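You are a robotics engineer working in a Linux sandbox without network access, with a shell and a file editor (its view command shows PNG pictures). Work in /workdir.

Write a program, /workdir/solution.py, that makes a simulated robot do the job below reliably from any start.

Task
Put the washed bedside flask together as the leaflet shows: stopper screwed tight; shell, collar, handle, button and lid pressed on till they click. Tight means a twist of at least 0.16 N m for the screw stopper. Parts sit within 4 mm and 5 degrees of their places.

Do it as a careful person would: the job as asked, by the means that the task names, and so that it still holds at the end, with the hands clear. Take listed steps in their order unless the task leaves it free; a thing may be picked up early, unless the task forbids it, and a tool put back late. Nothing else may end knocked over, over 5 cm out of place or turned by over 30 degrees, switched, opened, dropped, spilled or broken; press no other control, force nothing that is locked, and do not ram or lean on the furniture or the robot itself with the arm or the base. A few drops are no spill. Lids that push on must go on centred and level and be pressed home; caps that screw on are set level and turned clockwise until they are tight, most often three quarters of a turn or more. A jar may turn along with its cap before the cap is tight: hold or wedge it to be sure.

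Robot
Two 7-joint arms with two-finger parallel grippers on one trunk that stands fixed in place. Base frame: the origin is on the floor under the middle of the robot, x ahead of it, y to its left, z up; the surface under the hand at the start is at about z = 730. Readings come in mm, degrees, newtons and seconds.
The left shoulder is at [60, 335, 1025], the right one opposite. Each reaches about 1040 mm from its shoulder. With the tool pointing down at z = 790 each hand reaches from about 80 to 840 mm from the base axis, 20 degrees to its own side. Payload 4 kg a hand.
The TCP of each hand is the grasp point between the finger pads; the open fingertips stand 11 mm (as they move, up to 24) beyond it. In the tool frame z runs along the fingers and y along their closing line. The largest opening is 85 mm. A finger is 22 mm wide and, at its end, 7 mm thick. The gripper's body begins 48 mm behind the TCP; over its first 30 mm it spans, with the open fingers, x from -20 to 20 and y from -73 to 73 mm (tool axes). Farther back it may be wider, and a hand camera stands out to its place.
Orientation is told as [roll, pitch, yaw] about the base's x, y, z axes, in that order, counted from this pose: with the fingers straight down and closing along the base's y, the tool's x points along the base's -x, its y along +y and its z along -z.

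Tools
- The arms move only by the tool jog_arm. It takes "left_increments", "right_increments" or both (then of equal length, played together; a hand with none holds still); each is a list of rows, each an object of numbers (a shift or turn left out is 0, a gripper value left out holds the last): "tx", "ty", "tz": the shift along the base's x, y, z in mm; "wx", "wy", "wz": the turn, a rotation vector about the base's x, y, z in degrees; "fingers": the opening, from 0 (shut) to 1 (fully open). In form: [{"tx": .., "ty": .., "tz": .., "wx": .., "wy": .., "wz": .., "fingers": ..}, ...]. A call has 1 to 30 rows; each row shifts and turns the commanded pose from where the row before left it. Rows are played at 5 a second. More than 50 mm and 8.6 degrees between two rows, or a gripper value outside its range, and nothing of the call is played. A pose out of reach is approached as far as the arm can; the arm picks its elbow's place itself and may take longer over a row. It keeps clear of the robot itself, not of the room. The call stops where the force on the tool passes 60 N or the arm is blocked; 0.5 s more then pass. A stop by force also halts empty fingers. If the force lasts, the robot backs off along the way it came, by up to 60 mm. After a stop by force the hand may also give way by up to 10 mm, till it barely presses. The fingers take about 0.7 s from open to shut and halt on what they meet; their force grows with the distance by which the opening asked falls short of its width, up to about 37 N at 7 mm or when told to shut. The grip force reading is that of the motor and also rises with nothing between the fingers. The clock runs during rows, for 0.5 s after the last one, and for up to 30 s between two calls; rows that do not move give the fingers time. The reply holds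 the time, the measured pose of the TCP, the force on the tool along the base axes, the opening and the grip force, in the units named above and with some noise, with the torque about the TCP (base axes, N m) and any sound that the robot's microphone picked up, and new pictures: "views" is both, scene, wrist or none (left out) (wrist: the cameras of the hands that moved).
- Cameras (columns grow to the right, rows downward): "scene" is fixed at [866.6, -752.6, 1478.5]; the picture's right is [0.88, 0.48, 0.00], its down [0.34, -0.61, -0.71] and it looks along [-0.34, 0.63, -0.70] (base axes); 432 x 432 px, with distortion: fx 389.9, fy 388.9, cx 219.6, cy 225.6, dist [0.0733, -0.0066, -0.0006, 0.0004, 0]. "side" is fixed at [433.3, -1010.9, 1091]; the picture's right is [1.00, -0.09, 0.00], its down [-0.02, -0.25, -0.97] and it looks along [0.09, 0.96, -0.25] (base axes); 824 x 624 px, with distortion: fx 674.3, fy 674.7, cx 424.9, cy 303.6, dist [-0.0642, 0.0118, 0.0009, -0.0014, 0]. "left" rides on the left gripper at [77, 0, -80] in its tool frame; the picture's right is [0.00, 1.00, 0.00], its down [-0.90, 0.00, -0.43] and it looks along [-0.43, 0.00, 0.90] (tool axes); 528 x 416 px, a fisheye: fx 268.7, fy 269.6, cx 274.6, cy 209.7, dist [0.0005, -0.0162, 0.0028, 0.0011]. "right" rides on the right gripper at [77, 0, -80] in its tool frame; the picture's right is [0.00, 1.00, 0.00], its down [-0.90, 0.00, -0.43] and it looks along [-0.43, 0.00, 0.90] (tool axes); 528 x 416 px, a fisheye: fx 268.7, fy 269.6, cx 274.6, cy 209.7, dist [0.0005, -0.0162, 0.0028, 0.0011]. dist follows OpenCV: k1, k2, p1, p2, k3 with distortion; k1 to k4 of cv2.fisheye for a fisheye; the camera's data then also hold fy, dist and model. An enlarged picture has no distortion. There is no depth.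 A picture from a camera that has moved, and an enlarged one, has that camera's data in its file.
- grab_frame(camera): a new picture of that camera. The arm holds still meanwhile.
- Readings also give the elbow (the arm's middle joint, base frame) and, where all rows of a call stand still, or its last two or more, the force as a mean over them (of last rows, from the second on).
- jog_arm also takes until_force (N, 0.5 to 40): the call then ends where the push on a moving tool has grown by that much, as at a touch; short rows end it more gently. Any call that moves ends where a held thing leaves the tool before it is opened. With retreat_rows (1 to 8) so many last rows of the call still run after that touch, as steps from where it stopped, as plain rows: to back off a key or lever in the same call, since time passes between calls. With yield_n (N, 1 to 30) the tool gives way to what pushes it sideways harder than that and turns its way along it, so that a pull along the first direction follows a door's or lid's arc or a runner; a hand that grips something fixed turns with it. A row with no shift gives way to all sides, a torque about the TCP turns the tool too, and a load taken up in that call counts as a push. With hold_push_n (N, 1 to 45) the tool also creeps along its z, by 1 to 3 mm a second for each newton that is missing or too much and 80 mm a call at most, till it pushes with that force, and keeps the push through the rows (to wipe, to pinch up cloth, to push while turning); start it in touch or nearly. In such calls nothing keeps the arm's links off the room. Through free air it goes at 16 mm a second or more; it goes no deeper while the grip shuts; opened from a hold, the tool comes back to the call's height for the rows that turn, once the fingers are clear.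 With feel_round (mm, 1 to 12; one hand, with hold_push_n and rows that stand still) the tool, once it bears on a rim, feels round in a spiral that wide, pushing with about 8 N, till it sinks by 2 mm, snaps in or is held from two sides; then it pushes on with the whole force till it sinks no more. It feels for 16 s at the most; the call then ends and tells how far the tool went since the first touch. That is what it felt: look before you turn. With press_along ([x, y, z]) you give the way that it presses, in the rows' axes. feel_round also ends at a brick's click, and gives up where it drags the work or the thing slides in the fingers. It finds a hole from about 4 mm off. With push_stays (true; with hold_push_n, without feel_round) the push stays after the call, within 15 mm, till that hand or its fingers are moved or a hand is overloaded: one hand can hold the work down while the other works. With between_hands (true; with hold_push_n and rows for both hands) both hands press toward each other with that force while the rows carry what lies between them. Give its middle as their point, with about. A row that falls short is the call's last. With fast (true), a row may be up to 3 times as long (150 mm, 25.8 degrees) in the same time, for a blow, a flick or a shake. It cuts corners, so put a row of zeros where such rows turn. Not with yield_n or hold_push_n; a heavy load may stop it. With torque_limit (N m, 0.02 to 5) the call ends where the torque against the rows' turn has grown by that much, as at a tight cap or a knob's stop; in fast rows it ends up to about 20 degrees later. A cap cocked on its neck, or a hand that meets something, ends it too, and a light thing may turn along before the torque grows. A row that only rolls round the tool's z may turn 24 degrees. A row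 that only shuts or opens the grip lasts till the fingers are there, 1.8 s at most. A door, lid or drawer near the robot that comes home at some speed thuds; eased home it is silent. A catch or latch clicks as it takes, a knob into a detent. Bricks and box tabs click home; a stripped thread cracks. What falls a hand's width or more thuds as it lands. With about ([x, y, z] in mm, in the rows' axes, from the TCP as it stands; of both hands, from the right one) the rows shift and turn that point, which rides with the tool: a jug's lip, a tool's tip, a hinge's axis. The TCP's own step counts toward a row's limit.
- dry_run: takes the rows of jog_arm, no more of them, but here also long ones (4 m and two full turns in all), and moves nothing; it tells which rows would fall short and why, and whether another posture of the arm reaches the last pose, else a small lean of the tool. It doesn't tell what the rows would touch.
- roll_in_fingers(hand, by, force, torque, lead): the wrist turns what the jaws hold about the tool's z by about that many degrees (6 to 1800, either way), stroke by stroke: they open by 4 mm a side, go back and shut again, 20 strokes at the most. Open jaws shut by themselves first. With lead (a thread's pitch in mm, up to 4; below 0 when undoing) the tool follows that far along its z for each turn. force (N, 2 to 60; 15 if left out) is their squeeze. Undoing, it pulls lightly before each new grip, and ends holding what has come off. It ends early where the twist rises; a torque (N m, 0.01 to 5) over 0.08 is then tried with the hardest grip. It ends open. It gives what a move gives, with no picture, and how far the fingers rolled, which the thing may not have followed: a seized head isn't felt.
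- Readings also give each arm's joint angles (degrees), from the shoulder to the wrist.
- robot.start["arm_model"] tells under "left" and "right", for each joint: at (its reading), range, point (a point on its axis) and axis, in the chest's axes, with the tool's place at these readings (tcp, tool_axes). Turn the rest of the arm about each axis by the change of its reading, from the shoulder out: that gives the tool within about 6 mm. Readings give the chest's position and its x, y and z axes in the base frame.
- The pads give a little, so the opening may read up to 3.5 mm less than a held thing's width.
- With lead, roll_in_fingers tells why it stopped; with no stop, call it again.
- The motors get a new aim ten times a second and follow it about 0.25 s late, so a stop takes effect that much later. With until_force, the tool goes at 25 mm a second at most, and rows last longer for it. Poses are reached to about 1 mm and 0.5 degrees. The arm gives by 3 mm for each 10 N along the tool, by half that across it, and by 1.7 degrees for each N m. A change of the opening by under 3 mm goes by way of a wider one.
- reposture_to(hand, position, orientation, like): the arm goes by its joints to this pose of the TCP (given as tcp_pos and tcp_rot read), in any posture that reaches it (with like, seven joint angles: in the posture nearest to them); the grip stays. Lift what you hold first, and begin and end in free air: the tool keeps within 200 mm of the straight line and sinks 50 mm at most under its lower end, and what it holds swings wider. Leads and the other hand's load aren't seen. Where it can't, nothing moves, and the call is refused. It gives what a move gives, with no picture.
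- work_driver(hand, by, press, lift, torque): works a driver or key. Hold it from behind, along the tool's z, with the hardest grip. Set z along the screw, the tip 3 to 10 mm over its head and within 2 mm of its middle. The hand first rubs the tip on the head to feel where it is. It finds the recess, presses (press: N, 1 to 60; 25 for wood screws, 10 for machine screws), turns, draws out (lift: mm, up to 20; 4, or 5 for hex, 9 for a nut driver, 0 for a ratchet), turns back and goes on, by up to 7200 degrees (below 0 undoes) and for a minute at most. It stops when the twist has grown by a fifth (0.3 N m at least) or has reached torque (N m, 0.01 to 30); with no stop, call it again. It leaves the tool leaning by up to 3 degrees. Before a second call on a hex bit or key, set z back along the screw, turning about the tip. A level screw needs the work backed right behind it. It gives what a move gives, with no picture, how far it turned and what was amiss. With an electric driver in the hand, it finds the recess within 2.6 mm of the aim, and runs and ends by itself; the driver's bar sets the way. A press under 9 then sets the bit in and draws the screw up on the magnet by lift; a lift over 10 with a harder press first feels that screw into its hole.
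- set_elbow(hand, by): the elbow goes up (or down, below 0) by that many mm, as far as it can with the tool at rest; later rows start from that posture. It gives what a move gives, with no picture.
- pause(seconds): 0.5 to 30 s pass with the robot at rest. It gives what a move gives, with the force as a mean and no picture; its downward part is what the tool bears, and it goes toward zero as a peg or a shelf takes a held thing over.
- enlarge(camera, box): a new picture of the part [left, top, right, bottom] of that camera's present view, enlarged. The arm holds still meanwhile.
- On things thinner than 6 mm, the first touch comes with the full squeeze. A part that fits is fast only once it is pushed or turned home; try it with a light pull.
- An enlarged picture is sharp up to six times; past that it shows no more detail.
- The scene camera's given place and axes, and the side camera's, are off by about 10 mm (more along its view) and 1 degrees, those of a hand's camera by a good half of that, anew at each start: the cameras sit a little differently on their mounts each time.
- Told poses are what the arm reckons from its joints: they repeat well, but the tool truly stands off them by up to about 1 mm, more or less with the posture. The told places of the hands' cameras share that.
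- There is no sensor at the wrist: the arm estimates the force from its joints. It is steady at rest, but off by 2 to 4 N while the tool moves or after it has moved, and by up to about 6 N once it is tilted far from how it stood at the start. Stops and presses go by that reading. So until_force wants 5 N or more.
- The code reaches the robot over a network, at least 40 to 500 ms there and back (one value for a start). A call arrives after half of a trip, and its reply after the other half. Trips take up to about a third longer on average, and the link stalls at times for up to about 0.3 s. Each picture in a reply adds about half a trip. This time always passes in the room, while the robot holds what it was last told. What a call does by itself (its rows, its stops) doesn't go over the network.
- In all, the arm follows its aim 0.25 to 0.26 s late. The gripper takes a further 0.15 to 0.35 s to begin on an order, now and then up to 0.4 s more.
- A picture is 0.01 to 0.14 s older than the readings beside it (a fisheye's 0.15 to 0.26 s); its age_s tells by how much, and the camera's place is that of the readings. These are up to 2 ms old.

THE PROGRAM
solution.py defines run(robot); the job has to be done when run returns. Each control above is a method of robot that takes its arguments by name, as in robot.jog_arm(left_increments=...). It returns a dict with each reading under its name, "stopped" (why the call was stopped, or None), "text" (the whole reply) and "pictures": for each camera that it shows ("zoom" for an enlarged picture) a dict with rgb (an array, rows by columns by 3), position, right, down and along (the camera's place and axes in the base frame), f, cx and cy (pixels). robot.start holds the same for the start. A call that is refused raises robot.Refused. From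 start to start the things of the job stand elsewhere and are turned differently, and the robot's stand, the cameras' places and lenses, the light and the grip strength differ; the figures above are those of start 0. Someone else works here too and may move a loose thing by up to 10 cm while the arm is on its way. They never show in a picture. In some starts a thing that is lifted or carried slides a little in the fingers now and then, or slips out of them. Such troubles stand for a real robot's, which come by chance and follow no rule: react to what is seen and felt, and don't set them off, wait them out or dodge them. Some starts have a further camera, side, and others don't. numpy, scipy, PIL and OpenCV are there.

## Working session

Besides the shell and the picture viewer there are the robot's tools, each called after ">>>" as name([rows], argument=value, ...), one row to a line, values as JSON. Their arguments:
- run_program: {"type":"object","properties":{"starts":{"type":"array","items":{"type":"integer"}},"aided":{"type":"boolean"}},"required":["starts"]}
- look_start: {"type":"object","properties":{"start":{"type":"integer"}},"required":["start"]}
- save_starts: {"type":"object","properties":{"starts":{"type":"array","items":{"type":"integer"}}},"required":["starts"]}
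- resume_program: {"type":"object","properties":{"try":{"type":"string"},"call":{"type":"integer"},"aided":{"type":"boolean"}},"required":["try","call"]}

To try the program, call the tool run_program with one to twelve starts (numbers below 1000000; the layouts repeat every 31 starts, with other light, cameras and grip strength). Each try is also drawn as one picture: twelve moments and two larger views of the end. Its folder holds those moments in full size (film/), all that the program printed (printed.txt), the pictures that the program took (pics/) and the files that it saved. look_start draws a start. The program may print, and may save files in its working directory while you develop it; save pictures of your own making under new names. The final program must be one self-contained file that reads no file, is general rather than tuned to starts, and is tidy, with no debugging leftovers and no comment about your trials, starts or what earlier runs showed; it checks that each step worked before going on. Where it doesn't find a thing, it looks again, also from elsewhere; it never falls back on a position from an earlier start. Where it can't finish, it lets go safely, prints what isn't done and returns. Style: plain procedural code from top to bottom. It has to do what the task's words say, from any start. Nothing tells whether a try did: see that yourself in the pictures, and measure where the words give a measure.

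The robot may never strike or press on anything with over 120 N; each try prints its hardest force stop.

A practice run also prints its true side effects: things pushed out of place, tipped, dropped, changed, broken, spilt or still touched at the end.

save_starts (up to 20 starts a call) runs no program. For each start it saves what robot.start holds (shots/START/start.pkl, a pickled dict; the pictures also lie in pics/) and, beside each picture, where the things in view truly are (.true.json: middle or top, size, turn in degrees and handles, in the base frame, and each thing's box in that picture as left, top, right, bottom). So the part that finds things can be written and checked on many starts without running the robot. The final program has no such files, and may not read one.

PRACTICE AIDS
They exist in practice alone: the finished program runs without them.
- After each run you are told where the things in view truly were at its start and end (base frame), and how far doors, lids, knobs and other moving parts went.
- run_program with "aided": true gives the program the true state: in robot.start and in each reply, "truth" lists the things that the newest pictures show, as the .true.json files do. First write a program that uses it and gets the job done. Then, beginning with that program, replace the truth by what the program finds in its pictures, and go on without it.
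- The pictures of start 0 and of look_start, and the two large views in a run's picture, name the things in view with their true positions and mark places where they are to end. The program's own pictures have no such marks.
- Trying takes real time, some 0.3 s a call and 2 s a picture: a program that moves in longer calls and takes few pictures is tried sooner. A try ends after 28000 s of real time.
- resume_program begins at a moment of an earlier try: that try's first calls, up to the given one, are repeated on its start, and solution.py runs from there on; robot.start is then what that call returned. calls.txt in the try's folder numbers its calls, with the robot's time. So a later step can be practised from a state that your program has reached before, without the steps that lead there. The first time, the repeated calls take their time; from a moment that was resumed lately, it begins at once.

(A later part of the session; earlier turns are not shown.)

```bash
cd /workdir && cat src/h_travel.py src/i_job.py
```

```text
# ---------------------------------------------------------------- travelling

def go_to(hand, pose, pace=20.0):
    """Moves the tool straight to the pose, and checks that it got there."""
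    for _ in range(2):
        stopped = move(hand, pose, pace, rest=2)
        if stopped:
            raise RuntimeError(stopped)
        if np.linalg.norm((tool_pose(hand) - pose)[:3, 3]) < 1.8:
            return
    raise RuntimeError("the arm does not reach its aim")


def raise_elbow(hand):
    sag = arm_posture(hand, tool_pose(hand))[1][2] - reading(hand, "elbow")[2]
    if sag > 8:
        call("set_elbow", hand=hand, by=float(sag))


def travel(hand, pose, opening=None):
    """Takes the tool to the pose along a clear way."""
    start, poses = tool_pose(hand), []
    corners = route(hand, start, pose, opening or float(reading(hand, "opening")))
    if corners is None:
        raise RuntimeError("there is no clear way")
    for a, b in zip([start, *corners], corners):
        if not np.allclose(a, b):
            poses += [*way(hand, a, b), b]
    stopped = play(hand, poses, opening, rest=2)
    if stopped:
        raise RuntimeError(stopped)
    raise_elbow(hand)
    if np.linalg.norm((tool_pose(hand) - pose)[:3, 3]) > 8:
        go_to(hand, pose)


def park(hand):
    if np.linalg.norm(tool_pose(hand)[:3, 3] - PARKING[hand]) > 20:
        spin = np.clip(lean_and_spin(hand, tool_pose(hand))[1], -130, 130)
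        travel(hand, hand_pose(PARKING[hand], bearing(hand, PARKING[hand]) + 180 + spin))


def work_with(hand):
    park("left" if hand == "right" else "right")
    state["working"] = hand


def advance(hand, pose, pace, force):
    """Moves the tool gently to the pose; tells whether it got there without touching anything."""
    state["sounds"] = []
    for _ in range(6):
        before = tool_pose(hand)
        stopped = move(hand, pose, pace, until_force=force)
        if not stopped:
            return True
        if "left the tool" in stopped:
            raise RuntimeError(stopped)
        progress = (tool_pose(hand) - before)[:3, 3] @ unit((pose - before)[:3, 3])
        if state["sounds"] or progress < 0.5 + pace / 2:
            break
    return False


def set_fingers(hand, opening):
    play(hand, [], min(opening, 85), rest=3)


# ---------------------------------------------------------------- looking

def view_from(hand, picture):
    return make_view(hand, picture, tool_pose(hand), float(reading(hand, "opening")))


def wide_view(hand):
    return view_from(hand, call("grab_frame", camera=hand)["pictures"][hand])


def close_view(hand, name, pose, margin):
    """An enlarged picture of the part and of a margin around it."""
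    first = state["first view"][hand]
    view = {**first, "told": tool_pose(hand) @ inverse(first["tool"]) @ first["told"]}
    pixels, size = project(view, apply(pose, hull_points(name))), np.array(view["free"].shape[::-1])
    half = np.ptp(pixels, axis=0).max() / 2 + margin * pixels_per_mm(view, apply(pose, [0, 0, HEIGHTS[name]]))
    half = np.clip(half, 45, size.min() / 2)
    middle = np.clip((pixels.min(0) + pixels.max(0)) / 2, half, size - half)
    box = [int(edge) for edge in (*(middle - half), *(middle + half))]
    return view_from(hand, call("enlarge", camera=hand, box=box)["pictures"]["zoom"])


def screens(hand, name, pose):
    """The parts that may hide some of this one from the hand's camera."""
    places = dict(state["places"])
    if hand in state["held"]:
        places[state["held"][hand][0]] = tool_pose(hand) @ state["held"][hand][1]
    return [(other, place) for other, place in places.items()
            if other != name and np.linalg.norm((place - pose)[:2, 3]) < 160]


def best_yaw(views, name, pose, swing, others):
    """The pose turned by up to swing so that it matches best; the collar's match counts a fitted handle too."""
    def match(turned):
        pieces = [(name, turned)] + [("handle", seat_pose("handle", turned))] * (name != "handle" and "handle" in state["built"])
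        return sum(edge_match(view, *piece, np.zeros((1, 3)), 1.5, others, most=600)[0, 0] for view in views for piece in pieces)
    return max((pose @ frame(turn=(0, 0, yaw)) for yaw in sorted(range(-swing, swing + 1, 2), key=abs)), key=match)


def close_fit(views, name, poses, reach, swing, others):
    """The best fit within reach of one of the poses, and its share of edges found."""
    found = [slide_search(views, name, pose, level_grid(reach, 2), 2, others) for pose in poses]
    pose = slide_search(views, name, max(found, key=lambda each: each[1])[0], level_grid(2, 0.5), 0.7, others)[0]
    if name == "collar":
        pose = best_yaw(views, name, pose, swing, [other for other in others if other[0] != "handle"])
    return refine(views, name, pose, np.eye(6)[table_freedoms(name, pose)], others=others)


def sight(hand, name, pose, reach, swing=0):
    """Measures the part within reach and swing of the pose in a close picture; None if it isn't there."""
    limit = min(swing, 15) if lying(pose) else swing if name == "handle" else 0
    poses = [moved(pose, np.array([0, 0, 0, 0, 0, yaw]), middle_of(name, pose)) for yaw in range(-limit, limit + 1, 3)]
    views = [close_view(hand, name, pose, reach + 4)]
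    pose, share = close_fit(views, name, poses, reach, swing, screens(hand, name, pose))
    return pose if share > 0.33 else None


def look_over_table():
    """Pictures of the whole table, from both hands."""
    views = []
    for hand, side in SIDES.items():
        work_with(hand)
        for x, y, z, spin, tilt in OUTLOOKS[::1 if reading(hand, "joint angles")[6] > 0 else -1]:
            position = np.array([x, side * y, z])
            with contextlib.suppress(RuntimeError):
                travel(hand, hand_pose(position, bearing(hand, position) + 180 + side * spin, tilt), 85)
                views.append(wide_view(hand))
    return views


def look_around(point, distance, look):
    """Pictures of a place from three sides, taken by the nearer hand."""
    hand, views = min(SIDES, key=lambda each: abs(np.linalg.norm((point - SHOULDERS[each])[:2]) - 500)), []
    work_with(hand)
    for spin in (-80, 0, 80)[::1 if lean_and_spin(hand, tool_pose(hand))[1] < 0 else -1]:
        for farther, lean in itertools.product((0, 70, 140), (5, 20, 35, 50, -15)):
            pose = hand_pose(point, bearing(hand, point) + 180, lean) @ frame((0, 0, -distance - farther), (0, 0, -spin))
            if strain(hand, pose, 3) < np.inf and room_for(hand, [pose], 85) > 25:
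                travel(hand, pose, 85)
                views.append(look(hand))
                break
    return views


def survey():
    """Calibrates the hand cameras and maps the parts and all else on the table."""
    views = [view_from(hand, state["robot"].start["pictures"][hand]) for hand in SIDES]
    state["first view"] = dict(zip(SIDES, views))
    for hand, side in SIDES.items():
        play(hand, [tool_pose(hand) @ frame(turn=(0, 0, -20 * side * np.sign(reading(hand, "joint angles")[6])))])
    views += look_over_table()
    for hand in SIDES:
        own = [view for view in views if view["hand"] == hand and view["opening"] > 84]
        state["white"][hand] = table_colour(own)
        centre_on_fingers(own)
    views = [make_view(view["hand"], view["lens"], view["tool"], view["opening"]) for view in views]
    state["places"] = find_parts(views)
    state["table"] = cv2.convexHull(np.float32([pose[:2, 3] for pose in state["places"].values()]))
    state["heights"] = find_obstacles(views, state["places"])
    state["known"] = [place[hand][:2] for place in (SHOULDERS, PARKING) for hand in SIDES]
    state["known"] += [view["tool"][:2, 3] - [60, 0] for view in views]
    map_room()


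def inspect(name, guess):
    """Tells from close by how the part rests near the guess, and how well that fits."""
    point = middle_of(name, guess)
    distance = max(150, HEIGHTS[name] + 40)
    views = look_around(point, distance, functools.partial(close_view, name=name, pose=guess, margin=30))
    others = screens(state["working"], name, guess)
    if not views:
        return guess, 0.0
    if on_flask(guess):
        return close_fit(views, name, [guess], 2, 180, others)
    fits = []
    for turn in [(0, 0, 0), *FALLS[name]]:
        pose, share = close_fit(views, name, [frame((*point[:2], TABLE)) @ rest for rest in rests(name, turn)], 20, 180, others)
        if lying(pose):
            pose, share = refine(views, name, pose, [*np.eye(6)[[0, 1, 2, 5]], [0, 0, 0, -pose[1, 2], pose[0, 2], 0]],
                                 middle_of(name, pose), others, (3, 2, 1.5, 1, 0.6, 0.4))
        fits.append((pose, share * colour_match(views, name, pose)))
    return max(fits, key=lambda fit: fit[1] + 0.04 * upright(fit[0]))


def possible_places(name, last):
    """Poses near which a lost part may be: under its last place, around there, and anywhere on the table."""
    poses = [rest for turn in [(0, 0, 0), *FALLS[name]] for rest in rests(name, turn)]
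    below = None if last is None else np.array([*middle_of(name, last)[:2], TABLE])
    if last is not None:
        over_flask = state["built"] and np.linalg.norm(below - state["places"]["foot"][:3, 3]) < 45
        yield seat_pose(name, state["places"][SEATS[name][1]]) if over_flask else frame(below)
        views = look_around(below, 260 + 0.7 * HEIGHTS[name], wide_view)
        yield from [pose for pose, score in table_fits(views, name, poses, count=24, near=below)[:3] if score > 0.15]
    yield from [pose for pose, score in table_fits(look_over_table(), name, poses, count=24)[:4] if score > 0.12]


def search(name):
    """Looks for a part that is not where it was."""
    last, fits = state["places"].pop(name, None), []
    for guess in possible_places(name, last):
        if all(np.linalg.norm(middle_of(name, guess) - middle_of(name, pose)) > 12 for pose, _ in fits):
            fits.append(inspect(name, guess))
        if fits[-1][1] > 0.5:
            break
    pose, share = max(fits, key=lambda fit: fit[1], default=(None, 0))
    if share < 0.3:
        raise RuntimeError(f"the {name} is nowhere to be seen")
    state["places"][name] = pose
    map_room()


def shift_flask(name, pose):
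    """Takes over a new measure of one fitted part for all of them."""
    change = pose @ inverse(state["places"][name])
    for each in state["built"]:
        state["places"][each] = change @ state["places"][each]


def find_flask(hand, name):
    """Measures where this fitted part, and with it the flask, now stands."""
    pose = sight(hand, name, state["places"][name], 20, 30)
    if pose is None:
        state["lost"].append("flask")
        raise RuntimeError("the flask is not where it stood")
    shift_flask(name, pose)


def search_flask():
    """Looks for the flask around the place where it stood."""
    name = [each for each in state["built"] if each in ("foot", "shell", "collar")][-1]
    place = state["places"][name]
    views = look_around(middle_of(name, place), 220, wide_view)
    poses = [slide_search(views, name, frame(corner) @ place, level_grid(36, 3), 3)[0] for corner in level_grid(108, 72)]
    fits = [close_fit(views, name, [pose], 4, 180, []) for pose in poses]
    shift_flask(name, max(fits, key=lambda fit: fit[1] * colour_match(views, name, fit[0]))[0])
    map_room()


# ---------------------------------------------------------------- handling the parts

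def clear_rise(name, place, tool, width):
    """How far the tool has to rise from its grip for the fingertips to pass over the part."""
    return top_of(name, place) - apply(tool, finger_links(width)[0])[:, 2].min()


def grasp(hand, width, squeeze):
    set_fingers(hand, width - squeeze)
    return abs(reading(hand, "opening") - width) < 5


def fit_in_fingers(views, name, pose, others):
    """Fits a held part that is free to slide and swing; gives its pose in the tool's frame and the share."""
    tool = views[0]["tool"]
    pose, share = refine(views, name, pose, [*np.eye(3, 6), [0, 0, 0, *tool[:3, 1]]], tool[:3, 3], others)
    return inverse(tool) @ pose, share


def take(hand, name, grip, width):
    """Looks at the part from close by, grips it and measures how it sits in the fingers."""
    planned = state["places"][name]
    rise = clear_rise(name, planned, planned @ grip, width)
    travel(hand, lifted(planned @ grip, rise + 25), min(85, width + 16))
    place = sight(hand, name, planned, 14, 180)
    if place is None:
        state["lost"].append(name)
        raise RuntimeError("it is not where it was")
    state["places"][name] = place
    if np.linalg.norm(turn_of(place @ inverse(planned))) > 12:
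        raise RuntimeError("it is turned differently")
    go_to(hand, lifted(place @ grip, rise + 8))
    if not (advance(hand, place @ grip, 5, 10) and grasp(hand, width, GRIPS[name][2])):
        move(hand, lifted(place @ grip, rise + 25), 10, opening=width + 16)
        state["lost"].append(name)
        raise RuntimeError("the fingers did not get it")
    tool = tool_pose(hand)
    centred = frame(tool[:3, 1] * ((tool - place @ grip)[:3, 3] @ tool[:3, 1])) @ place
    views, others = [close_view(hand, name, centred, 10)], screens(hand, name, centred)
    gripped, share = close_fit(views, name, [centred], 4, 6, others)
    state["held"][hand] = (name, inverse(tool) @ (gripped if share > 0.33 else centred))
    state["as gripped"] = fit_in_fingers(views, name, held_pose(hand), others)[0]
    state["width"] = reading(hand, "opening")


def held_pose(hand):
    return tool_pose(hand) @ state["held"][hand][1]


def holding_at(hand, pose):
    """The tool's pose that puts the held part at this pose."""
    return pose @ inverse(state["held"][hand][1])


def check_grip(hand):
    """Measures anew how the part sits in the fingers; tells whether that is still as it was gripped."""
    name, in_hand = state["held"][hand]
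    tool, pose, first = tool_pose(hand), held_pose(hand), state["as gripped"]
    views, others = [close_view(hand, name, pose, 10)], screens(hand, name, pose)

    def slide(other):
        return np.linalg.norm((other - first) @ [0, 0, HEIGHTS[name], 1])

    shifts = level_grid(14, 1)[:, [0, 2, 1]] @ tool[:3, :3].T
    found = [slide_search(views, name, tool @ frame(turn=(0, swing, 0)) @ first, shifts, 1.2, others)
             for swing in range(-21, 22, 3)]
    guesses = [tool @ first] + [each for each, _ in sorted(found, key=lambda each: -each[1])[:3]]
    now, share = max((fit_in_fingers(views, name, guess, others) for guess in guesses),
                     key=lambda fit: fit[1] - min(slide(fit[0]), 3) / 30)
    firm = slide(now) < 2 and np.linalg.norm(turn_of(now @ inverse(first))) < 3
    if firm:
        pose = refine(views, name, pose, np.pad(pose[:3, :2].T, [(0, 0), (0, 3)]), others=others)[0]
    elif share > 0.4:
        pose = tool @ now @ inverse(first) @ in_hand
    state["held"][hand] = (name, inverse(tool) @ pose)
    return firm and share > 0.3


def let_go(hand, place, back=0):
    """Opens the fingers on a part that rests at this place, and takes them clear of it."""
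    name = state["held"].pop(hand)[0]
    state["places"][name] = place
    set_fingers(hand, state["width"] + 12)
    if back:
        move(hand, backed(tool_pose(hand), back), 10)
    move(hand, lifted(tool_pose(hand), max(0, clear_rise(name, place, tool_pose(hand), state["width"])) + 25), 15, rest=2)


def set_down(hand, goal):
    """Puts the held part down on the table."""
    name = state["held"][hand][0]
    travel(hand, lifted(holding_at(hand, goal), 30))
    check_grip(hand)
    go_to(hand, lifted(holding_at(hand, goal), 16))
    advance(hand, lifted(holding_at(hand, goal), -5), 1.5, 6)
    let_go(hand, goal, 20 * (tool_pose(hand)[2, 2] > -0.7))
    if upright(goal):
        state["shifted"].add(name)
    else:
        state["lost"].append(name)


def viewpoint(hand, name, goal):
    """A pose beside the goal from which the camera sees the flask past the held part."""
    target = SEATS[name][1]
    top = apply(state["places"][target], [0, 0, HEIGHTS[target]])
    for rise, share in itertools.product((20, 50, 90, 140), (1, 0.7, 0.4)):
        pose = lifted(holding_at(hand, goal), entry_height(name) + rise)
        ahead, eye = unit(pose[:3, 0] * [1, 1, 0]), apply(pose, [77, 0, -80])
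        rays = apply(pose, load_points(hand, 0)) - eye
        shadow = np.max((eye + rays * (top[2] - eye[2]) / rays[:, 2:] - top) @ ahead)
        back = 75 if name == "handle" else np.clip(shadow + 0.8 * SOLIDS[target][-1][1], 25, 110)
        pose = frame(-share * back * ahead) @ pose
        if strain(hand, pose, 1) < np.inf and room_for(hand, [pose], float(reading(hand, "opening"))) > 10:
            return pose
    raise RuntimeError("there is no room to look at the flask")


def press_home(hand, name, mover, direction):
    """Steps the mover till the part under the hand clicks or the push is too hard; gives the steps taken."""
    idle, steps = reading(hand, "contact_force")[2], 0
    while "snap" not in state["sounds"] and steps < 30 and reading(hand, "contact_force")[2] - idle < CLICK_FORCES[name]:
        nudge(mover, direction)
        steps += 1
    return steps


def insert(hand, name, yaw):
    """Lines the held part up with the flask and lets it down; tells whether it came home."""
    target = SEATS[name][1]
    travel(hand, viewpoint(hand, name, seat_pose(name, state["places"][target], yaw)))
    if not check_grip(hand):
        raise RuntimeError("it has slid in the fingers")
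    find_flask(hand, target)
    outlook, seat = tool_pose(hand), holding_at(hand, seat_pose(name, state["places"][target], yaw))
    above = lifted(seat, max(outlook[2, 3] - seat[2, 3], entry_height(name) + 10))
    move(hand, above, 20)
    go_to(hand, lifted(seat, entry_height(name)))
    if advance(hand, lifted(seat, 3), 1.5, 6) and "snap" not in state["sounds"]:
        advance(hand, lifted(seat, 1 if name in CLICK_FORCES else -1), 1, 6)
    home = tool_pose(hand)[2, 3] - seat[2, 3] < (4.5 if name in CLICK_FORCES else 2.5)
    if home and name in CLICK_FORCES and name not in STEADIED:
        steps = press_home(hand, name, hand, -1)
        home = "snap" in state["sounds"]
        if steps > 1:
            nudge(hand, min(steps - 1, 2))
    if not home:
        move(hand, above, 10)
        move(hand, outlook, 20)
    return home


def fit(name):
    """Takes the part to the flask, or to a handier spot on the table."""
    if name not in state["places"]:
        search(name)
    place = state["places"][name]
    if on_flask(place) and (name in STEADIED or name not in CLICK_FORCES):
        return state["built"].append(name)
    cost, hand, grip, width, goal = plan_step(name)
    if name == "foot" and upright(place) and spot_costs(name, place[None, :3, 3])[0][0] < cost + 0.7:
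        return state["built"].append(name)
    if cost == np.inf:
        state["lost"].append(name)
        raise RuntimeError("neither hand can get at it")
    work_with(hand)
    take(hand, name, grip, width)
    if not on_flask(goal):
        return set_down(hand, goal)
    yaw = heading(goal[:, 0])
    if not any(insert(hand, name, yaw) for _ in range(2)):
        raise RuntimeError("it does not go home")
    let_go(hand, seat_pose(name, state["places"][SEATS[name][1]], yaw))
    if "snap" in state["sounds"]:
        state["fast"].add(name)
    elif sight(hand, name, state["places"][name], 4, 6) is None:
        state["lost"].append(name)
        raise RuntimeError("it does not show in its place")
    state["built"].append(name)


# ---------------------------------------------------------------- fastening with two hands

@contextlib.contextmanager
def steadied(name, held):
    """Meanwhile one hand is over the named part, and the other holds the flask by its shell or collar."""
    cost, hand, holder, grip = plan_fastening(name, held)
    if cost == np.inf:
        raise RuntimeError("neither hand can hold the flask")
    screw = name == "stopper"
    work_with(hand)
    travel(hand, lifted(top_pose(hand, name, state["places"][name], 100 * screw), 30 + 12 * screw),
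           PRESS_OPENING + 16 * screw)
    travel(holder, backed(state["places"][held] @ grip, SIDE_RUN), 85)
    find_flask(hand, name)
    hold = state["places"][held] @ grip
    try:
        go_to(holder, backed(hold, 45))
        if not (advance(holder, hold, 4, 8) and grasp(holder, GIRTHS[held][0], 85)):
            raise RuntimeError(f"the fingers did not get the {held}")
        find_flask(hand, name)
        yield hand, holder, hold
    finally:
        set_fingers(holder, 85)
        move(holder, backed(hold, SIDE_RUN), 15)
    park(holder)


def press_on(hand, name, holder, hold):
    """The holder lifts the flask against the other hand's fingertips, so that its foot takes no load."""
    advance(hand, lifted(top_pose(hand, name, state["places"][name]), 2), 4, 7)
    nudge(holder, 3)
    nudge(holder, -press_home(hand, name, holder, 1))
    move(holder, hold, 2)
    move(hand, lifted(tool_pose(hand), 30), 15, opening=PRESS_OPENING + 10)
    return "snap" in state["sounds"]


def twist_between(hand, holder):
    """The twist that the two hands put on each other, as a mean of some readings."""
    twists = []
    for _ in range(4):
        call("pause", seconds=0.5)
        twists.append((reading(hand, "ft_torque")[2] - reading(holder, "ft_torque")[2]) / 2)
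    return np.mean(twists)


def turn_stopper(hand, angle, pace, **options):
    """Turns the gripped stopper clockwise along its thread; tells whether the twist stopped that."""
    stopper, spin = state["places"]["stopper"], lean_and_spin(hand, tool_pose(hand))[1]
    start, depth = top_pose(hand, "stopper", stopper, spin), stopper[2, 3] - TABLE - SEATS["stopper"][0]
    stopped = play(hand, [lifted(start, -min(THREAD_PITCH * turn / 360, depth)) @ frame(turn=(0, 0, turn))
                          for turn in range(pace, angle + 1, pace)], **options)
    stopper[2, 3] -= min(THREAD_PITCH * (spin - lean_and_spin(hand, tool_pose(hand))[1]) / 360, depth)
    return bool(stopped)


def screw_in(hand, holder):
    """Turns the stopper stroke by stroke, till letting go of it takes enough twist off the hands."""
    width, tight = GRIPS["stopper"][0], False
    for _ in range(8):
        go_to(hand, top_pose(hand, "stopper", state["places"]["stopper"], 100), 10)
        raise_elbow(hand)
        resists = grasp(hand, width, width) and turn_stopper(hand, 200, 8, torque_limit=TWIST)
        if resists:
            turn_stopper(hand, 27, 3)
            loaded = twist_between(hand, holder)
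        set_fingers(hand, width + 12)
        tight = resists and loaded - twist_between(hand, holder) > TWIST
        if tight:
            break
    move(hand, lifted(tool_pose(hand), 45), 15)
    return tight


def fasten(name):
    """Presses or screws a loosely fitted part home while the other hand holds the flask."""
    with steadied(name, STEADIED[name]) as (hand, holder, hold):
        if screw_in(hand, holder) if name == "stopper" else press_on(hand, name, holder, hold):
            state["fast"].add(name)
    if name not in state["fast"]:
        raise RuntimeError("it does not come fast")


def press_again(name):
    """Grips a fitted part itself and presses it home; tells whether it clicked."""
    clicks, place = state["clicks"], state["places"][name]
    if name in ("shell", "collar"):
        with steadied([each for each in state["built"] if each != "handle"][-1], name) as (_, holder, _):
            for _ in range(3):
                nudge(holder, -(state["clicks"] == clicks))
    else:
        cost, hand, grip, width, _ = plan_move(name, standing_grips(name, True), [(0, place, 30)])
        if cost < np.inf:
            work_with(hand)
            take(hand, name, grip, width)
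            press_home(hand, name, hand, -1)
            let_go(hand, place)
    return state["clicks"] > clicks


def refasten():
    """A joint has popped open: presses the parts that had clicked, one by one, till all joints are shut."""
    for name in CLICK_FORCES:
        if state["popped"] > 0 and name in state["fast"] and (name != "button" or "lid" not in state["built"]):
            state["popped"] -= press_again(name)
    state["unmended"] += state["popped"]
    state["popped"] = 0


# ---------------------------------------------------------------- the job

def empty_hands():
    """After a setback: puts down what a hand still holds."""
    for hand, (name, _) in list(state["held"].items()):
        stand = state["places"][name]
        if reading(hand, "opening") < state["width"] - 2.2:
            state["places"][name] = held_pose(hand)
            del state["held"][hand]
            state["lost"].append(name)
        else:
            set_down(hand, frame(table_goals(name)[0][1][:3, 3], turn_of(stand)) if on_flask(stand) else stand)


def find_lost():
    while state["lost"]:
        name = state["lost"].pop()
        if name == "flask":
            search_flask()
        else:
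            search(name)


def open_steps():
    """The steps still to be taken, in the leaflet's order."""
    steps = []
    for name in PARTS:
        if name not in state["built"]:
            steps.append((fit, name))
        if name in STEADIED and name not in state["fast"]:
            steps.append((fasten, name))
    return steps


def assemble():
    troubles, setbacks = (RuntimeError, ValueError, state["robot"].Refused), dict.fromkeys(PARTS, 0)
    while (open_steps() or state["popped"]) and max(setbacks.values()) < ATTEMPTS:
        step, name = (open_steps() or [(None, "lid")])[0]
        try:
            empty_hands()
            find_lost()
            if state["popped"]:
                refasten()
            else:
                step(name)
        except troubles as trouble:
            print(f"{name}: {trouble}")
            setbacks[name] += 1
    with contextlib.suppress(*troubles):
        empty_hands()
    for hand in SIDES:
        with contextlib.suppress(*troubles):
            park(hand)


def run(robot):
    state.update({"robot": robot, "readings": robot.start, "aim": {}, "sounds": [], "clicks": 0, "popped": 0,
                  "mount": {hand: np.eye(4) for hand in SIDES}, "white": {}, "room": np.full((1, 1, 1), 1000.0),
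                  "places": {}, "held": {}, "built": [], "fast": set(), "shifted": set(), "lost": [], "unmended": 0})
    survey()
    assemble()
    undone = [f"{step.__name__} the {name}" for step, name in open_steps()]
    undone += ["shut a joint that has popped open"] * (state["popped"] + state["unmended"] > 0)
    print("Not done: " + ", ".join(undone) if undone else "The flask is put together.")
```

```bash
cd /workdir && cat src/a_head.py src/b_shapes.py src/d_vision.py; cat dev/q35.py; cat dev/lib.py
```

```text
"""Puts the bedside flask together with two arms and their hand cameras.

Lengths are in mm and angles in degrees. Poses are 4 x 4 matrices in the base frame. A part's own
frame lies in the middle of its underside, with z up.
"""
import contextlib
import functools
import itertools
import re

import cv2
import numpy as np
from scipy import ndimage
from scipy.spatial.transform import Rotation

TABLE = 730.0
SIDES = {"left": 1, "right": -1}
SHOULDERS = {hand: np.array([60.0, 335 * side, 1025]) for hand, side in SIDES.items()}
PARKING = {hand: np.array([450.0, 450 * side, 1060]) for hand, side in SIDES.items()}
UPPER_ARM, FOREARM, TOOL_LENGTH = 421.0, 314.0, 310.0
DOWN = np.diag([-1.0, 1.0, -1.0, 1.0])

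# The stretch of table that is searched: its corner, and its tiles with their side and search step.
CORNER, TILES, TILE, STEP = np.array([130.0, -680.0, TABLE]), (6, 8), 160, 4
# Where the left hand looks over the table from: x, y, z, spin and tilt. The right hand mirrors it.
OUTLOOKS = [(460, 60, 1120, -145, 0), (600, 140, 1090, -95, 20), (480, -30, 1110, -35, 15),
            (620, 120, 1090, 25, 20), (560, 330, 1110, 90, 0)]

state = {}

# Outlines of the round parts: (radius, height, 1 where that corner shows as an edge, 2 if only from near).
PROFILES = {
    "foot": [(0, 0, 0), (38.8, 0, 1), (38.9, 12, 1), (32.5, 12, 0), (33.2, 19, 0), (31, 23, 1),
             (23.3, 23, 1), (21.6, 21, 0), (21.6, 11.5, 1), (0, 11.5, 0)],
    "cushion": [(7, 0, 0), (19.5, 0, 0), (20.9, 2, 1), (20.6, 23.5, 1), (9.9, 24, 1), (7, 19, 0), (7, 0, 0)],
    "shell": [(35, 0, 0), (35.8, 0, 1), (35.8, 150, 1), (34.8, 150, 1), (35, 0, 0)],
    "liner": [(0, 0, 0), (25, 0, 0), (31.7, 10.5, 1), (31.8, 113, 0), (26, 120.5, 1), (18.3, 120.5, 0),
              (18.3, 162.6, 2), (16, 162.6, 1), (16, 120, 0), (0, 10, 0)],
    "spacer": [(20, 0, 0), (32, 0, 0), (32.7, 1.2, 1), (32.7, 6.1, 1), (25.7, 6.1, 1), (25.7, 18.6, 0),
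               (25.1, 19.5, 1), (19.9, 19.5, 1), (20, 0, 0)],
    "seal": [(19.5, 0, 0), (22.8, 0, 1), (22.8, 13, 0), (21.8, 14.5, 1), (15.7, 14.5, 1), (15.7, 11, 0),
             (19.5, 0, 0)],
    "collar": [(37, 0, 0), (38.8, 0, 1), (39.2, 24, 0), (28.5, 44, 0), (28.8, 63.6, 1), (24.9, 63.6, 1),
               (23.5, 62, 0), (23.5, 55.6, 0), (16.4, 55.6, 1), (15.3, 48, 0), (37, 20, 0), (37, 0, 0)],
    "strainer": [(0, 0, 0), (13, 0, 0), (14.6, 2.3, 1), (14.6, 50, 0), (18.8, 50, 1), (18.8, 66, 0),
                 (17.6, 67.6, 1), (12.8, 67.6, 1), (12.8, 2, 0), (0, 2, 0)],
    "stopper": [(20, 0, 0), (22, 0, 0), (22.9, 1.4, 1), (22.9, 32, 0), (21.8, 34, 1), (9, 34, 1),
                (7.5, 22, 0), (0, 22, 0)],
    "button": [(0, 0, 0), (6.3, 0, 0), (7.1, 1, 1), (7.1, 9.6, 0), (10.8, 9.6, 1), (10.8, 20, 0),
               (9.1, 22, 1), (0, 22, 0)],
    "lid": [(25, 0, 0), (28.9, 0, 1), (29, 44.7, 1), (27, 47, 1), (18.4, 47, 2), (16, 47, 2), (0, 47, 0)],
}
# Square features: lowest and highest x, y, z.
BOXES = {
    "handle": [(-20.8, -8.8, 107, 25.1, 8.8, 115.6), (14.6, -8.7, 9, 24.9, 8.7, 107),
               (-24.3, -8.8, 1.5, 25.1, 8.8, 9), (-20.6, -6, 89, -12.6, 6, 107)],
    "collar": [(38.8, -9.4, 8.8, 53.8, 9.4, 29.8)],
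}
# Further edges, each also mirrored in y: the collar's spout and socket, and the pads of the open fingers.
LINES = {
    "collar": [(-27, 10.7, 63.6, -46, 5.6, 63.6), (-28, 8, 63.6, -45.5, 3.2, 63.6),
               (40.6, 7.8, 29.8, 52.1, 7.8, 29.8), (40.6, 0, 29.8, 40.6, 7.8, 29.8),
               (52.1, 0, 29.8, 52.1, 7.8, 29.8)],
    "fingers": [(9.2, 45.4, -25.6, 9.2, 45.4, 9.7), (9.2, 50.9, -25.6, 9.2, 50.9, 9.7),
                (9.2, 42.6, 9.7, 9.2, 50.9, 9.7), (9.2, 45.4, -25.6, 9.2, 50.9, -25.6),
                (9.2, 42.6, 9.7, -10.2, 42.6, 9.7), (-10.2, 42.6, 9.7, -10.2, 42.6, -25.6)],
}
# Upright cylinders that enclose each part: middle along x, radius, bottom, top.
SOLIDS = {
    "foot": [(0, 39, 0, 23)], "cushion": [(0, 21, 0, 24)], "shell": [(0, 36, 0, 150)],
    "liner": [(0, 32, 0, 120), (0, 18.5, 0, 162.6)], "spacer": [(0, 33, 0, 6), (0, 26, 0, 19.5)],
    "seal": [(0, 23, 0, 14.5)], "collar": [(0, 39.5, 0, 33), (46, 11, 9, 30), (-37, 10, 45, 63.6), (0, 29, 0, 63.6)],
    "handle": [(-16, 11, 0, 116), (0, 11, 0, 116), (16, 11, 0, 116.5)], "strainer": [(0, 19, 0, 67.6)],
    "stopper": [(0, 23, 0, 34)], "button": [(0, 11, 0, 22)], "lid": [(0, 29, 0, 47)],
}
PARTS = list(SOLIDS)
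HEIGHTS = {name: solids[-1][3] for name, solids in SOLIDS.items()}
RADII = {name: max(abs(x) + radius for x, radius, _, _ in solids) for name, solids in SOLIDS.items()}

# How each part is gripped: its width there, how far the fingertips go below its top, and the squeeze.
GRIPS = {
    "foot": (66, 9, 66), "cushion": (42, 10, 5), "shell": (71.5, 30, 12), "liner": (37, 26, 12),
    "spacer": (51.5, 10, 6), "seal": (45.5, 12, 3), "collar": (57.6, 15, 58), "handle": (17.6, 8.5, 18),
    "strainer": (37.6, 8, 38), "stopper": (45.8, 17, 46), "button": (21.6, 9, 22), "lid": (58, 25, 58),
}
# Where each part can be gripped from any side: its width there, and the middle of the grip.
GIRTHS = {
    "foot": (77.8, (0, 0, 6)), "cushion": (42, (0, 0, 13)), "shell": (71.5, (0, 0, 115)), "liner": (63.6, (0, 0, 95)),
    "spacer": (65.4, (0, 0, 5)), "seal": (45.5, (0, 0, 8)), "collar": (78.2, (0, 0, 14)), "handle": (17.6, (19.8, 0, 66)),
    "strainer": (37.6, (0, 0, 58)), "stopper": (45.8, (0, 0, 19)), "button": (21.6, (0, 0, 16)), "lid": (58, (0, 0, 26)),
}
# The turns in which each part may come to rest when it falls.
FALLS = {name: [(0, tilt, 0), (0, 180, 0)] for name, tilt in {
    "cushion": 90, "spacer": 118, "seal": 90, "collar": 104, "strainer": 85, "stopper": 90, "button": 90, "lid": 90}.items()}
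FALLS.update(foot=[(0, 180, 0)], shell=[(0, 90, 0)], liner=[(0, 90, 0)],
             handle=[(0, 90, 0), (0, -90, 0), (90, 0, 0), (-90, 0, 0), (0, 180, 0)])
# The colour along the outlines of those parts that are not grey: logarithms of red and of blue over green.
TINTS = {"foot": (-0.09, 0.25), "spacer": (0.16, -0.25), "seal": (0.44, -0.13), "collar": (-0.09, 0.25),
         "handle": (-0.06, 0.17), "strainer": (0.07, -0.22), "button": (0.42, -0.04)}
# Height of each part's underside in the finished flask, and the part that it is lined up with.
SEATS = {
    "cushion": (12, "foot"), "shell": (12, "foot"), "liner": (36, "shell"), "spacer": (156.7, "liner"),
    "seal": (187.5, "liner"), "collar": (152, "shell"), "handle": (75.5, "collar"), "strainer": (158.3, "collar"),
    "stopper": (208.5, "collar"), "button": (232.3, "stopper"), "lid": (216, "button"),
}
# The hardest push, in newtons, for each part that has to click.
CLICK_FORCES = {"shell": 18, "collar": 18, "handle": 9, "button": 14, "lid": 22}
# Parts that are laid on loosely and then fastened from above, and what the other hand holds meanwhile.
STEADIED = {"collar": "shell", "stopper": "collar", "lid": "collar"}
SIDE_TILTS = {"shell": (-60, -75, 80), "collar": (-75, -88, 90)}
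HANDLE_OFFSET, THREAD_DEPTH, THREAD_PITCH, TWIST = 62.9, 6.0, 4.0, 0.24
SIDE_RUN, PRESS_OPENING, REGRIP_COST, ATTEMPTS = 70.0, 46.0, 2.0, 8


# ---------------------------------------------------------------- pictures

def camera_pose(view):
    return view["told"] @ state["mount"][view["hand"]]


def project(view, points, camera=None):
    """Pixels of base-frame points."""
    local = apply(inverse(camera_pose(view) if camera is None else camera), points)
    lens = view["lens"]
    if lens.get("model") == "fisheye":
        off_axis = np.hypot(local[..., 0], local[..., 1]) + 1e-9
        angle = np.arctan2(off_axis, local[..., 2])
        scale = angle * np.polyval([*lens["dist"][::-1], 1], np.minimum(angle, 1.3) ** 2) / off_axis
    else:
        scale = 1 / np.maximum(local[..., 2], 1.0)
    return np.stack([lens["cx"] + lens["f"] * scale * local[..., 0],
                     lens["cy"] + lens.get("fy", lens["f"]) * scale * local[..., 1]], -1) - 0.5


def sample(image, pixels):
    """Values of the image at a list or a grid of pixels; zero outside."""
    grid = np.ascontiguousarray(pixels if pixels.ndim == 3 else pixels[None], np.float32)
    values = cv2.remap(image, grid, None, cv2.INTER_LINEAR)
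    return values if pixels.ndim == 3 else values[0]


def finger_reach(opening):
    """How far the fingertips stand beyond the TCP."""
    return np.sqrt(57.15 ** 2 - (opening / 2 - 5.5) ** 2) - 32.6


def finger_links(opening):
    """Points on the outside of each link of the two fingers, in the tool's frame."""
    tip, half, share = finger_reach(opening), opening / 2, opening / 85
    inner, outer = (half + 7.5, tip - 44.5), (half + 25.5, tip - 51)
    knuckle = (55.5 + 7 * np.sqrt(abs(share)), -63.5 - 24 * share)
    links = [((half + 3.7, tip - 3.7), (half + 3.7, tip - 36), 11, 3.7), ((half + 7, tip - 11), inner, 11, 6),
             (inner, outer, 13.5, 6), (outer, knuckle, 13.5, 6), (inner, (13, -77), 19.5, 6),
             (knuckle, (30, -84), 13.5, 6), ((0, -79), (22, -79), 22, 20)]
    pieces = []
    for (start, end, wide, thick), side in itertools.product(links, (-1, 1)):
        corners = box_corners([-1, -1, -1, 1, 1, 1]) * [wide, thick, thick]
        centres = np.linspace([0, *start], [0, *end], 4) * [1, side, 1]
        pieces.append((centres[:, None] + corners).reshape(-1, 3))
    return pieces


def make_view(hand, picture, tool, opening):
    """A picture with its camera and a mask of the pixels that the hand leaves free."""
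    told = frame(picture["position"], turn_of(np.column_stack([picture[k] for k in ("right", "down", "along")])))
    rgb = np.asarray(picture["rgb"], np.float32)
    free = np.zeros(rgb.shape[:2], np.float32)
    view = {"hand": hand, "told": told, "tool": tool, "opening": opening, "lens": picture,
            "log": np.log(rgb + 20), "free": free, "fields": {}}
    free[4:-4, 4:-4] = 1
    if picture.get("model") == "fisheye":
        rows, columns = np.indices(free.shape)
        free[np.hypot(columns - picture["cx"], rows - picture["cy"]) > picture["f"]] = 0
    for points in finger_links(opening):
        pixels = np.clip(project(view, apply(tool, points)), -9000, 9000).astype(np.int32)
        cv2.fillConvexPoly(free, cv2.convexHull(pixels), 0)
    return view


def edge_field(image, blur, free):
    """Edge directions at twice their angle, near length 1 on an edge and near 0 on plain ground."""
    smooth = cv2.GaussianBlur(image, (0, 0), blur)
    gx, gy = cv2.Sobel(smooth, -1, 1, 0), cv2.Sobel(smooth, -1, 0, 1)
    ones = np.ones((1, 3), np.float32)
    a, b = cv2.transform(gx * gx - gy * gy, ones), cv2.transform(2 * gx * gy, ones)
    size = cv2.magnitude(a, b)
    floor = 6 * np.median(size[::4, ::4][free[::4, ::4] > 0.9]) + 1e-4
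    weight = free / (size + floor + 0.7 * cv2.GaussianBlur(size, (0, 0), 2 * blur))
    return cv2.merge([a * weight, b * weight])


def view_field(view, blur):
    blur = 2 ** (round(2 * np.log2(np.clip(blur, 0.8, 8))) / 2)
    if blur not in view["fields"]:
        view["fields"][blur] = edge_field(view["log"], blur, view["free"])
    return view["fields"][blur]


def pixels_per_mm(view, point):
    return view["lens"]["f"] / np.linalg.norm(point - view["told"][:3, 3])


def seen_edges(view, name, pose, others=(), masked=True):
    """Points of the part's edges that show in the view, with their pixels and normals in it."""
    eye, scale = camera_pose(view)[:3, 3], pixels_per_mm(view, pose[:3, 3])
    rows = outline(name, apply(inverse(pose), eye), scale > 1.5)
    points = apply(pose, rows[:, :3])
    pixels = project(view, points)
    along = project(view, apply(pose, rows[:, :3] + 0.1 * rows[:, 3:])) - pixels
    keep = np.linalg.norm(along, axis=1) > 0.025 * scale
    if masked:
        keep &= sample(view["free"], pixels) > 0.9
    for other, place in others:
        keep &= ~hidden(other, apply(inverse(place), points), apply(inverse(place), eye))
    return points[keep], pixels[keep], unit(along[keep]) @ [[0, 1], [-1, 0]]


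def doubled(normals):
    return np.column_stack([normals[:, 0] ** 2 - normals[:, 1] ** 2, 2 * normals[:, 0] * normals[:, 1]])


def find_edges(view, pixels, normals, reach):
    """Offsets along the normals to the likeliest edge within about reach pixels, and their weights."""
    blurs = [1.0] if view["lens"].get("model") == "fisheye" else [1.0, 2.0]
    steps = np.arange(-np.ceil(2 * reach) - 3, np.ceil(2 * reach) + 3.1, 0.5)
    line = pixels[:, None] + steps[:, None] * normals[:, None]
    across = normals[:, None] @ [[0, 1], [-1, 0]]
    values = sum(sample(view["log"], line + k * across) for k in range(-2 * len(blurs), 2 * len(blurs) + 1))
    slope = np.linalg.norm(ndimage.gaussian_filter1d(values, 1.6, axis=1, order=1), axis=2)
    agree = np.max([(sample(view_field(view, blur), line[:, 1:-1]) * doubled(normals)[:, None]).sum(2)
                    for blur in blurs], 0).clip(0)
    before, middle, after = slope[:, :-2], slope[:, 1:-1], slope[:, 2:]
    merit = (middle > before) * (middle >= after) * agree * middle ** 0.3 * np.exp(-0.5 * (steps[1:-1] / reach) ** 2)
    best = np.arange(len(pixels)), merit.argmax(1)
    fine = 0.25 * (after - before)[best] / np.maximum((2 * middle - before - after)[best], 1e-9)
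    return steps[1:-1][best[1]] + fine.clip(-0.5, 0.5), agree[best] * (merit[best] > 0)


def level_grid(reach, step):
    ticks = np.arange(-reach, reach + step / 2, step)
    return np.array(list(itertools.product(ticks, ticks, [0.0])))


def edge_match(view, name, pose, shifts, step, others=(), most=150):
    """For each shift of the pose: how well the part's edges match the view, and their share in sight."""
    points, pixels, normals = seen_edges(view, name, pose, others, masked=False)
    if len(points) < 8:
        return np.zeros((2, len(shifts)))
    chosen = np.unique(np.linspace(0, len(points) - 1, most).astype(int))
    points, middle = points[chosen], points.mean(0)
    centres = project(view, middle + shifts)
    spokes = [project(view, points + axis) - project(view, middle + axis) for axis in np.eye(4, 3)]
    slopes = np.stack([spoke - spokes[3] for spoke in spokes[:3]], 1).astype(np.float32)
    grid = shifts.astype(np.float32) @ slopes + centres.astype(np.float32) + spokes[3][:, None].astype(np.float32)
    field = sample(view_field(view, 0.6 * step * pixels_per_mm(view, middle)), grid)
    match = (field @ doubled(normals[chosen])[:, :, None].astype(np.float32)).mean(0)[:, 0]
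    return np.stack([match, sample(view["free"], grid[::4]).mean(0)])


def slide_search(views, name, pose, shifts, step, others=()):
    """The best of the shifted poses, and its score."""
    match, in_sight = sum(edge_match(view, name, pose, shifts, step, others) for view in views)
    score = match / (in_sight + 0.3)
    return frame(shifts[score.argmax()]) @ pose, score.max()


def moved(pose, twist, centre):
    """The pose shifted by twist[:3] and turned about the centre by twist[3:]."""
    return frame(centre + twist[:3], twist[3:]) @ frame(-centre) @ pose


def solve_robustly(jacobian, offsets, weights, spread, prior):
    step = np.zeros(jacobian.shape[1])
    for _ in range(4):
        weight = weights / (1 + ((offsets - jacobian @ step) / spread) ** 2) ** 2
        step = np.linalg.solve(jacobian.T @ (jacobian * weight[:, None]) + np.diag(prior),
                               jacobian.T @ (weight * offsets))
    return step


def refine(views, name, pose, freedoms, centre=None, others=(), reaches=(1.5, 1.0, 0.6, 0.4, 0.4)):
    """Fits the pose to the edges along the given twists; also gives the share of edges found."""
    freedoms, share = np.array(freedoms, float), 0.0
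    centre = pose[:3, 3].copy() if centre is None else centre
    for reach in reaches:
        rows = []
        for view in views:
            points, pixels, normals = seen_edges(view, name, pose, others)
            if len(points) < 8:
                continue
            scale = pixels_per_mm(view, points.mean(0))
            window = max(reach * scale, 1.0)
            offsets, weights = find_edges(view, pixels, normals, window)
            columns = [10 * ((project(view, apply(moved(np.eye(4), 0.1 * twist, centre), points)) - pixels)
                             * normals).sum(1) for twist in freedoms]
            rows.append(np.column_stack([*np.divide(columns, window), offsets / window, weights]))
        if not rows:
            return pose, 0.0
        rows = np.vstack(rows)
        step = solve_robustly(rows[:, :-2], rows[:, -2], rows[:, -1], 1.2, np.full(len(freedoms), 0.1))
        pose = moved(pose, step @ freedoms, centre)
        share = np.sum((np.abs(rows[:, -2] - rows[:, :-2] @ step) < 0.9) & (rows[:, -1] > 0.25)) / (len(rows) + 10)
    return pose, share

exec(open('/workdir/dev/lib.py').read())
np.set_printoptions(precision=1)
def depth(view,name,pose,others):
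    cam=camera_pose(view); ray=unit(apply(pose,[0,0,HEIGHTS[name]])-cam[:3,3])
    shifts=np.vstack([level_grid(2,.5)+d*ray for d in range(-5,6)])
    free,sh=refine([view],name,slide_search([view],name,pose,shifts,.7,others)[0],np.eye(6)[[2,*table_freedoms(name,pose)]],others=others)
    return (free-pose)[2,3]/cam[2,2],sh
for d in sys.argv[1:]:
    V=load_run(d); M=None; out={h:[] for h in SIDES}; E=[]
    for e in V:
        by=e.get('by',[])
        if 'check_grip' in by or not('sight' in by or 'take' in by) or e['name'] not in e['truth']: continue
        v=open_view(e); n=e['name']; o=others_of(e); h=e['hand']; M=M or dict(e['mount']); T=true_pose_of(e,n)
        if np.linalg.norm((T-e['pose'])[:3,3])>12: continue
        p0,s0=close_fit([v],n,[e['pose']],8,180,o)
        state['mount']=M
        p,s=close_fit([v],n,[e['pose']],8,180,o); off,sh=depth(v,n,p,o)
        if sh>.45: M[h]=M[h]@frame((0,0,-.5*np.clip(off,-4,4)))
        p1,s1=close_fit([v],n,[p],2,4,o)
        out[h].append(f'{n[:3]}{off:+.1f}'); E.append([np.linalg.norm((p0-T)[:2,3]),np.linalg.norm((p1-T)[:2,3]),s0,s1,sh])
    E=np.array(E); print(d[5:],'err',*E[:,:2].mean(0).round(2),'share',*E[:,2:].mean(0).round(2),'min',*E[:,2:].min(0).round(2),flush=True)
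    for h in SIDES: print('   ',h[0],round((M[h]-e['mount'][h])[2,3],1),*out[h][:22])
import pickle,sys,glob,time,os
os.chdir('/workdir'); sys.path.insert(0,'dev')
from mont import mont
for f in sorted(glob.glob('src/*.py')): exec(compile(open(f).read(),f,'exec'))
np.set_printoptions(precision=2,suppress=True,linewidth=170)
TRUTH=pickle.load(open('dev/truth.pkl','rb'))
def true_poses(s):
    P={}
    for n,t in TRUTH[s%31].items():
        k=n.split()[-1]
        if k in PROFILES or k in BOXES: P[k]=frame([*t['centre'][:2],730],[0,0,t['yaw']])@frame([-3.5 if k=='collar' else 0,0,0])
    return P
def load_survey(path):
    state['mount']={h:np.eye(4) for h in SIDES}
    L=pickle.load(open(path,'rb'))
    return [make_view(e['hand'],e['pic'],e['tool'],e['opening']) for e in L]
def draw(v,P,gam=.8,up=1):
    im=(255*(v['lens']['rgb'][...,::-1]/255.)**gam).astype('u1').copy(); im[v['free']<.5]//=2
    im=cv2.resize(im,None,fx=up,fy=up)
    for n,T in P.items():
        for p in seen_edges(v,n,T)[1]: cv2.circle(im,(int(((p[0]+.5)*up-.5)*16),int(((p[1]+.5)*up-.5)*16)),8,(0,255,0),-1,cv2.LINE_AA,4)
    return im
CAL29={'right':frame([5.11,-2.05,-10],[-.54,.51,-.19]),'left':frame([1.55,7.02,3.18],[.23,-.19,-.08])}
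def old_view(e,margin=1.5):
    state['readings']=e['r']; h=e['cam']
    return make_view(h,e['pic'],tool_pose(h),e['r'][h+'_opening'])
def precal(path):
    V=load_survey(path)
    for h in SIDES: centre_on_fingers([v for v in V if v['hand']==h and v['opening']>84])
    return [make_view(v['hand'],v['lens'],v['tool'],v['opening']) for v in V]
def load_run(d):
    V=pickle.load(open(d+'/views.pkl','rb')); F=[f for f in sorted(glob.glob(d+'/pics/*.png'),key=lambda f:int(os.path.basename(f).split('_')[0])) if not os.path.basename(f).startswith('000')]
    assert len(F)==len(V),(len(F),len(V))
    for v,f in zip(V,F): v['file']=f
    return V
def open_view(e):
    state.update(mount=dict(e['mount']),held=e['held'],places=dict(e['places']))
    return make_view(e['hand'],{**e['lens'],'rgb':cv2.imread(e['file'])[...,::-1]},e['tool'],e['opening'])
def others_of(e):
    P=dict(e['places'])
    for n,g in e['held'].values(): P[n]=e['tool']@g
    return [(n,p) for n,p in P.items() if n!=e['name'] and np.linalg.norm((p-e['pose'])[:2,3])<160]
def survey_views(d):
    V=[open_view(e) for e in load_run(d)[:10]]
    return list(pickle.load(open(d+'/room.pkl','rb'))['first view'].values())+V
def sheet(path,ims,cols,w=400):
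    ims=[cv2.resize(i,(w,int(w*ims[0].shape[0]/ims[0].shape[1])),interpolation=cv2.INTER_AREA) for i in ims]; ims+=[0*ims[0]]*(-len(ims)%cols)
    cv2.imwrite(path,np.vstack([np.hstack(ims[i:i+cols]) for i in range(0,len(ims),cols)]))
def load_state(d,n):
    state.update(pickle.load(open(f'runs/{d}/state{n}.pkl','rb'))); state.update(pickle.load(open(f'runs/{d}/room.pkl','rb')))
    R={}
    for l in open(f'runs/{d}/dev.txt'):
        m=re.match(r'\[(\d+) \d+s\] +\w\w\w (l|r) \d+ (\{.*?\})? \[(.*?)\] \[(.*?)\].* op (\S+)',l)
        if m and int(m[1])<=n:
            h={'l':'left','r':'right'}[m[2]]; R[h+'_tcp_pos']=eval(m[4]); R[h+'_tcp_rot']=eval(m[5]); R[h+'_opening']=float(m[6])
    state['readings']=R; state['aim']={}
    if 'heights' in state: map_room()
def room_picture(s=None):
    H=(state['room']<=0).sum(2)*STEP; im=cv2.applyColorMap((H.clip(0,300)*.85).astype('u1'),cv2.COLORMAP_JET); im[H==0]=255; im[H>390]=160
    im=cv2.resize(im,None,fx=2,fy=2,interpolation=cv2.INTER_NEAREST); px=lambda p:tuple(int(v) for v in ((np.array(p[:2])-CORNER[:2])/2)[::-1])
    for n,p in state['places'].items(): cv2.circle(im,px(p[:3,3]),int(RADII[n]/2),(0,150,0),1); cv2.putText(im,n[:3],px(p[:3,3]),0,.35,(0,0,0))
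    if s is not None:
        for n,t in TRUTH[s%31].items():
            if 'size' not in t: continue
            if n.split()[-1] not in SOLIDS: cv2.polylines(im,[np.int32([px(apply(frame(t['centre'],(0,0,t.get('yaw',0))),[a*t['size'][0]/2,b*t['size'][1]/2,0])) for a,b in((1,1),(1,-1),(-1,-1),(-1,1))])],True,(255,0,255))
            else: cv2.circle(im,px(t['centre']),2,(0,0,255),-1)
    return im
def surveys(which=None):
    for d in sorted(glob.glob('runs/*_start*/room.pkl')):
        d=d.split('/')[1]; s=int(d.split('start')[1])
        if int(d[:3])<23 or which and not re.search(which,d) or 'MOUNT' not in open(f'runs/{d}/dev.txt').read(): continue
        n=min(int(f.split('state')[-1][:-4]) for f in glob.glob(f'runs/{d}/state*.pkl'))
        V=survey_views('runs/'+d); load_state(d,n)
        yield s,[make_view(v['hand'],v['lens'],v['tool'],v['opening']) for v in V]
    for s in (29,20,8,25,28,9,14,12):
        if which and not re.search(which,f'015_start{s}'): continue
        V=load_survey(f'runs/015_start{s}/survey.pkl'); state['mount'],state['places']=pickle.load(open(f'dev/cal{s}.pkl','rb'))
        yield s,[make_view(v['hand'],v['lens'],v['tool'],v['opening']) for v in V]
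def true_pose_of(e,n):
    t=e['truth'][n]; return frame([*t['centre'][:2],t['centre'][2]-HEIGHTS[n]/2],[0,0,t['yaw']])@frame([-3.5*(n=='collar'),0,0])
def show(d,ns,out='v/a.png',cols=4,w=480,model=True):
    ims=[]
    for e in load_run('runs/'+d):
        if e['n'] in ns:
            v=open_view(e); im=draw(v,{e['name']:e['pose']} if model and e['name'] else {}); cv2.putText(im,str(e['n']),(5,25),0,.8,(0,0,255),2); ims.append(im)
    sheet(out,ims,cols,w)
```

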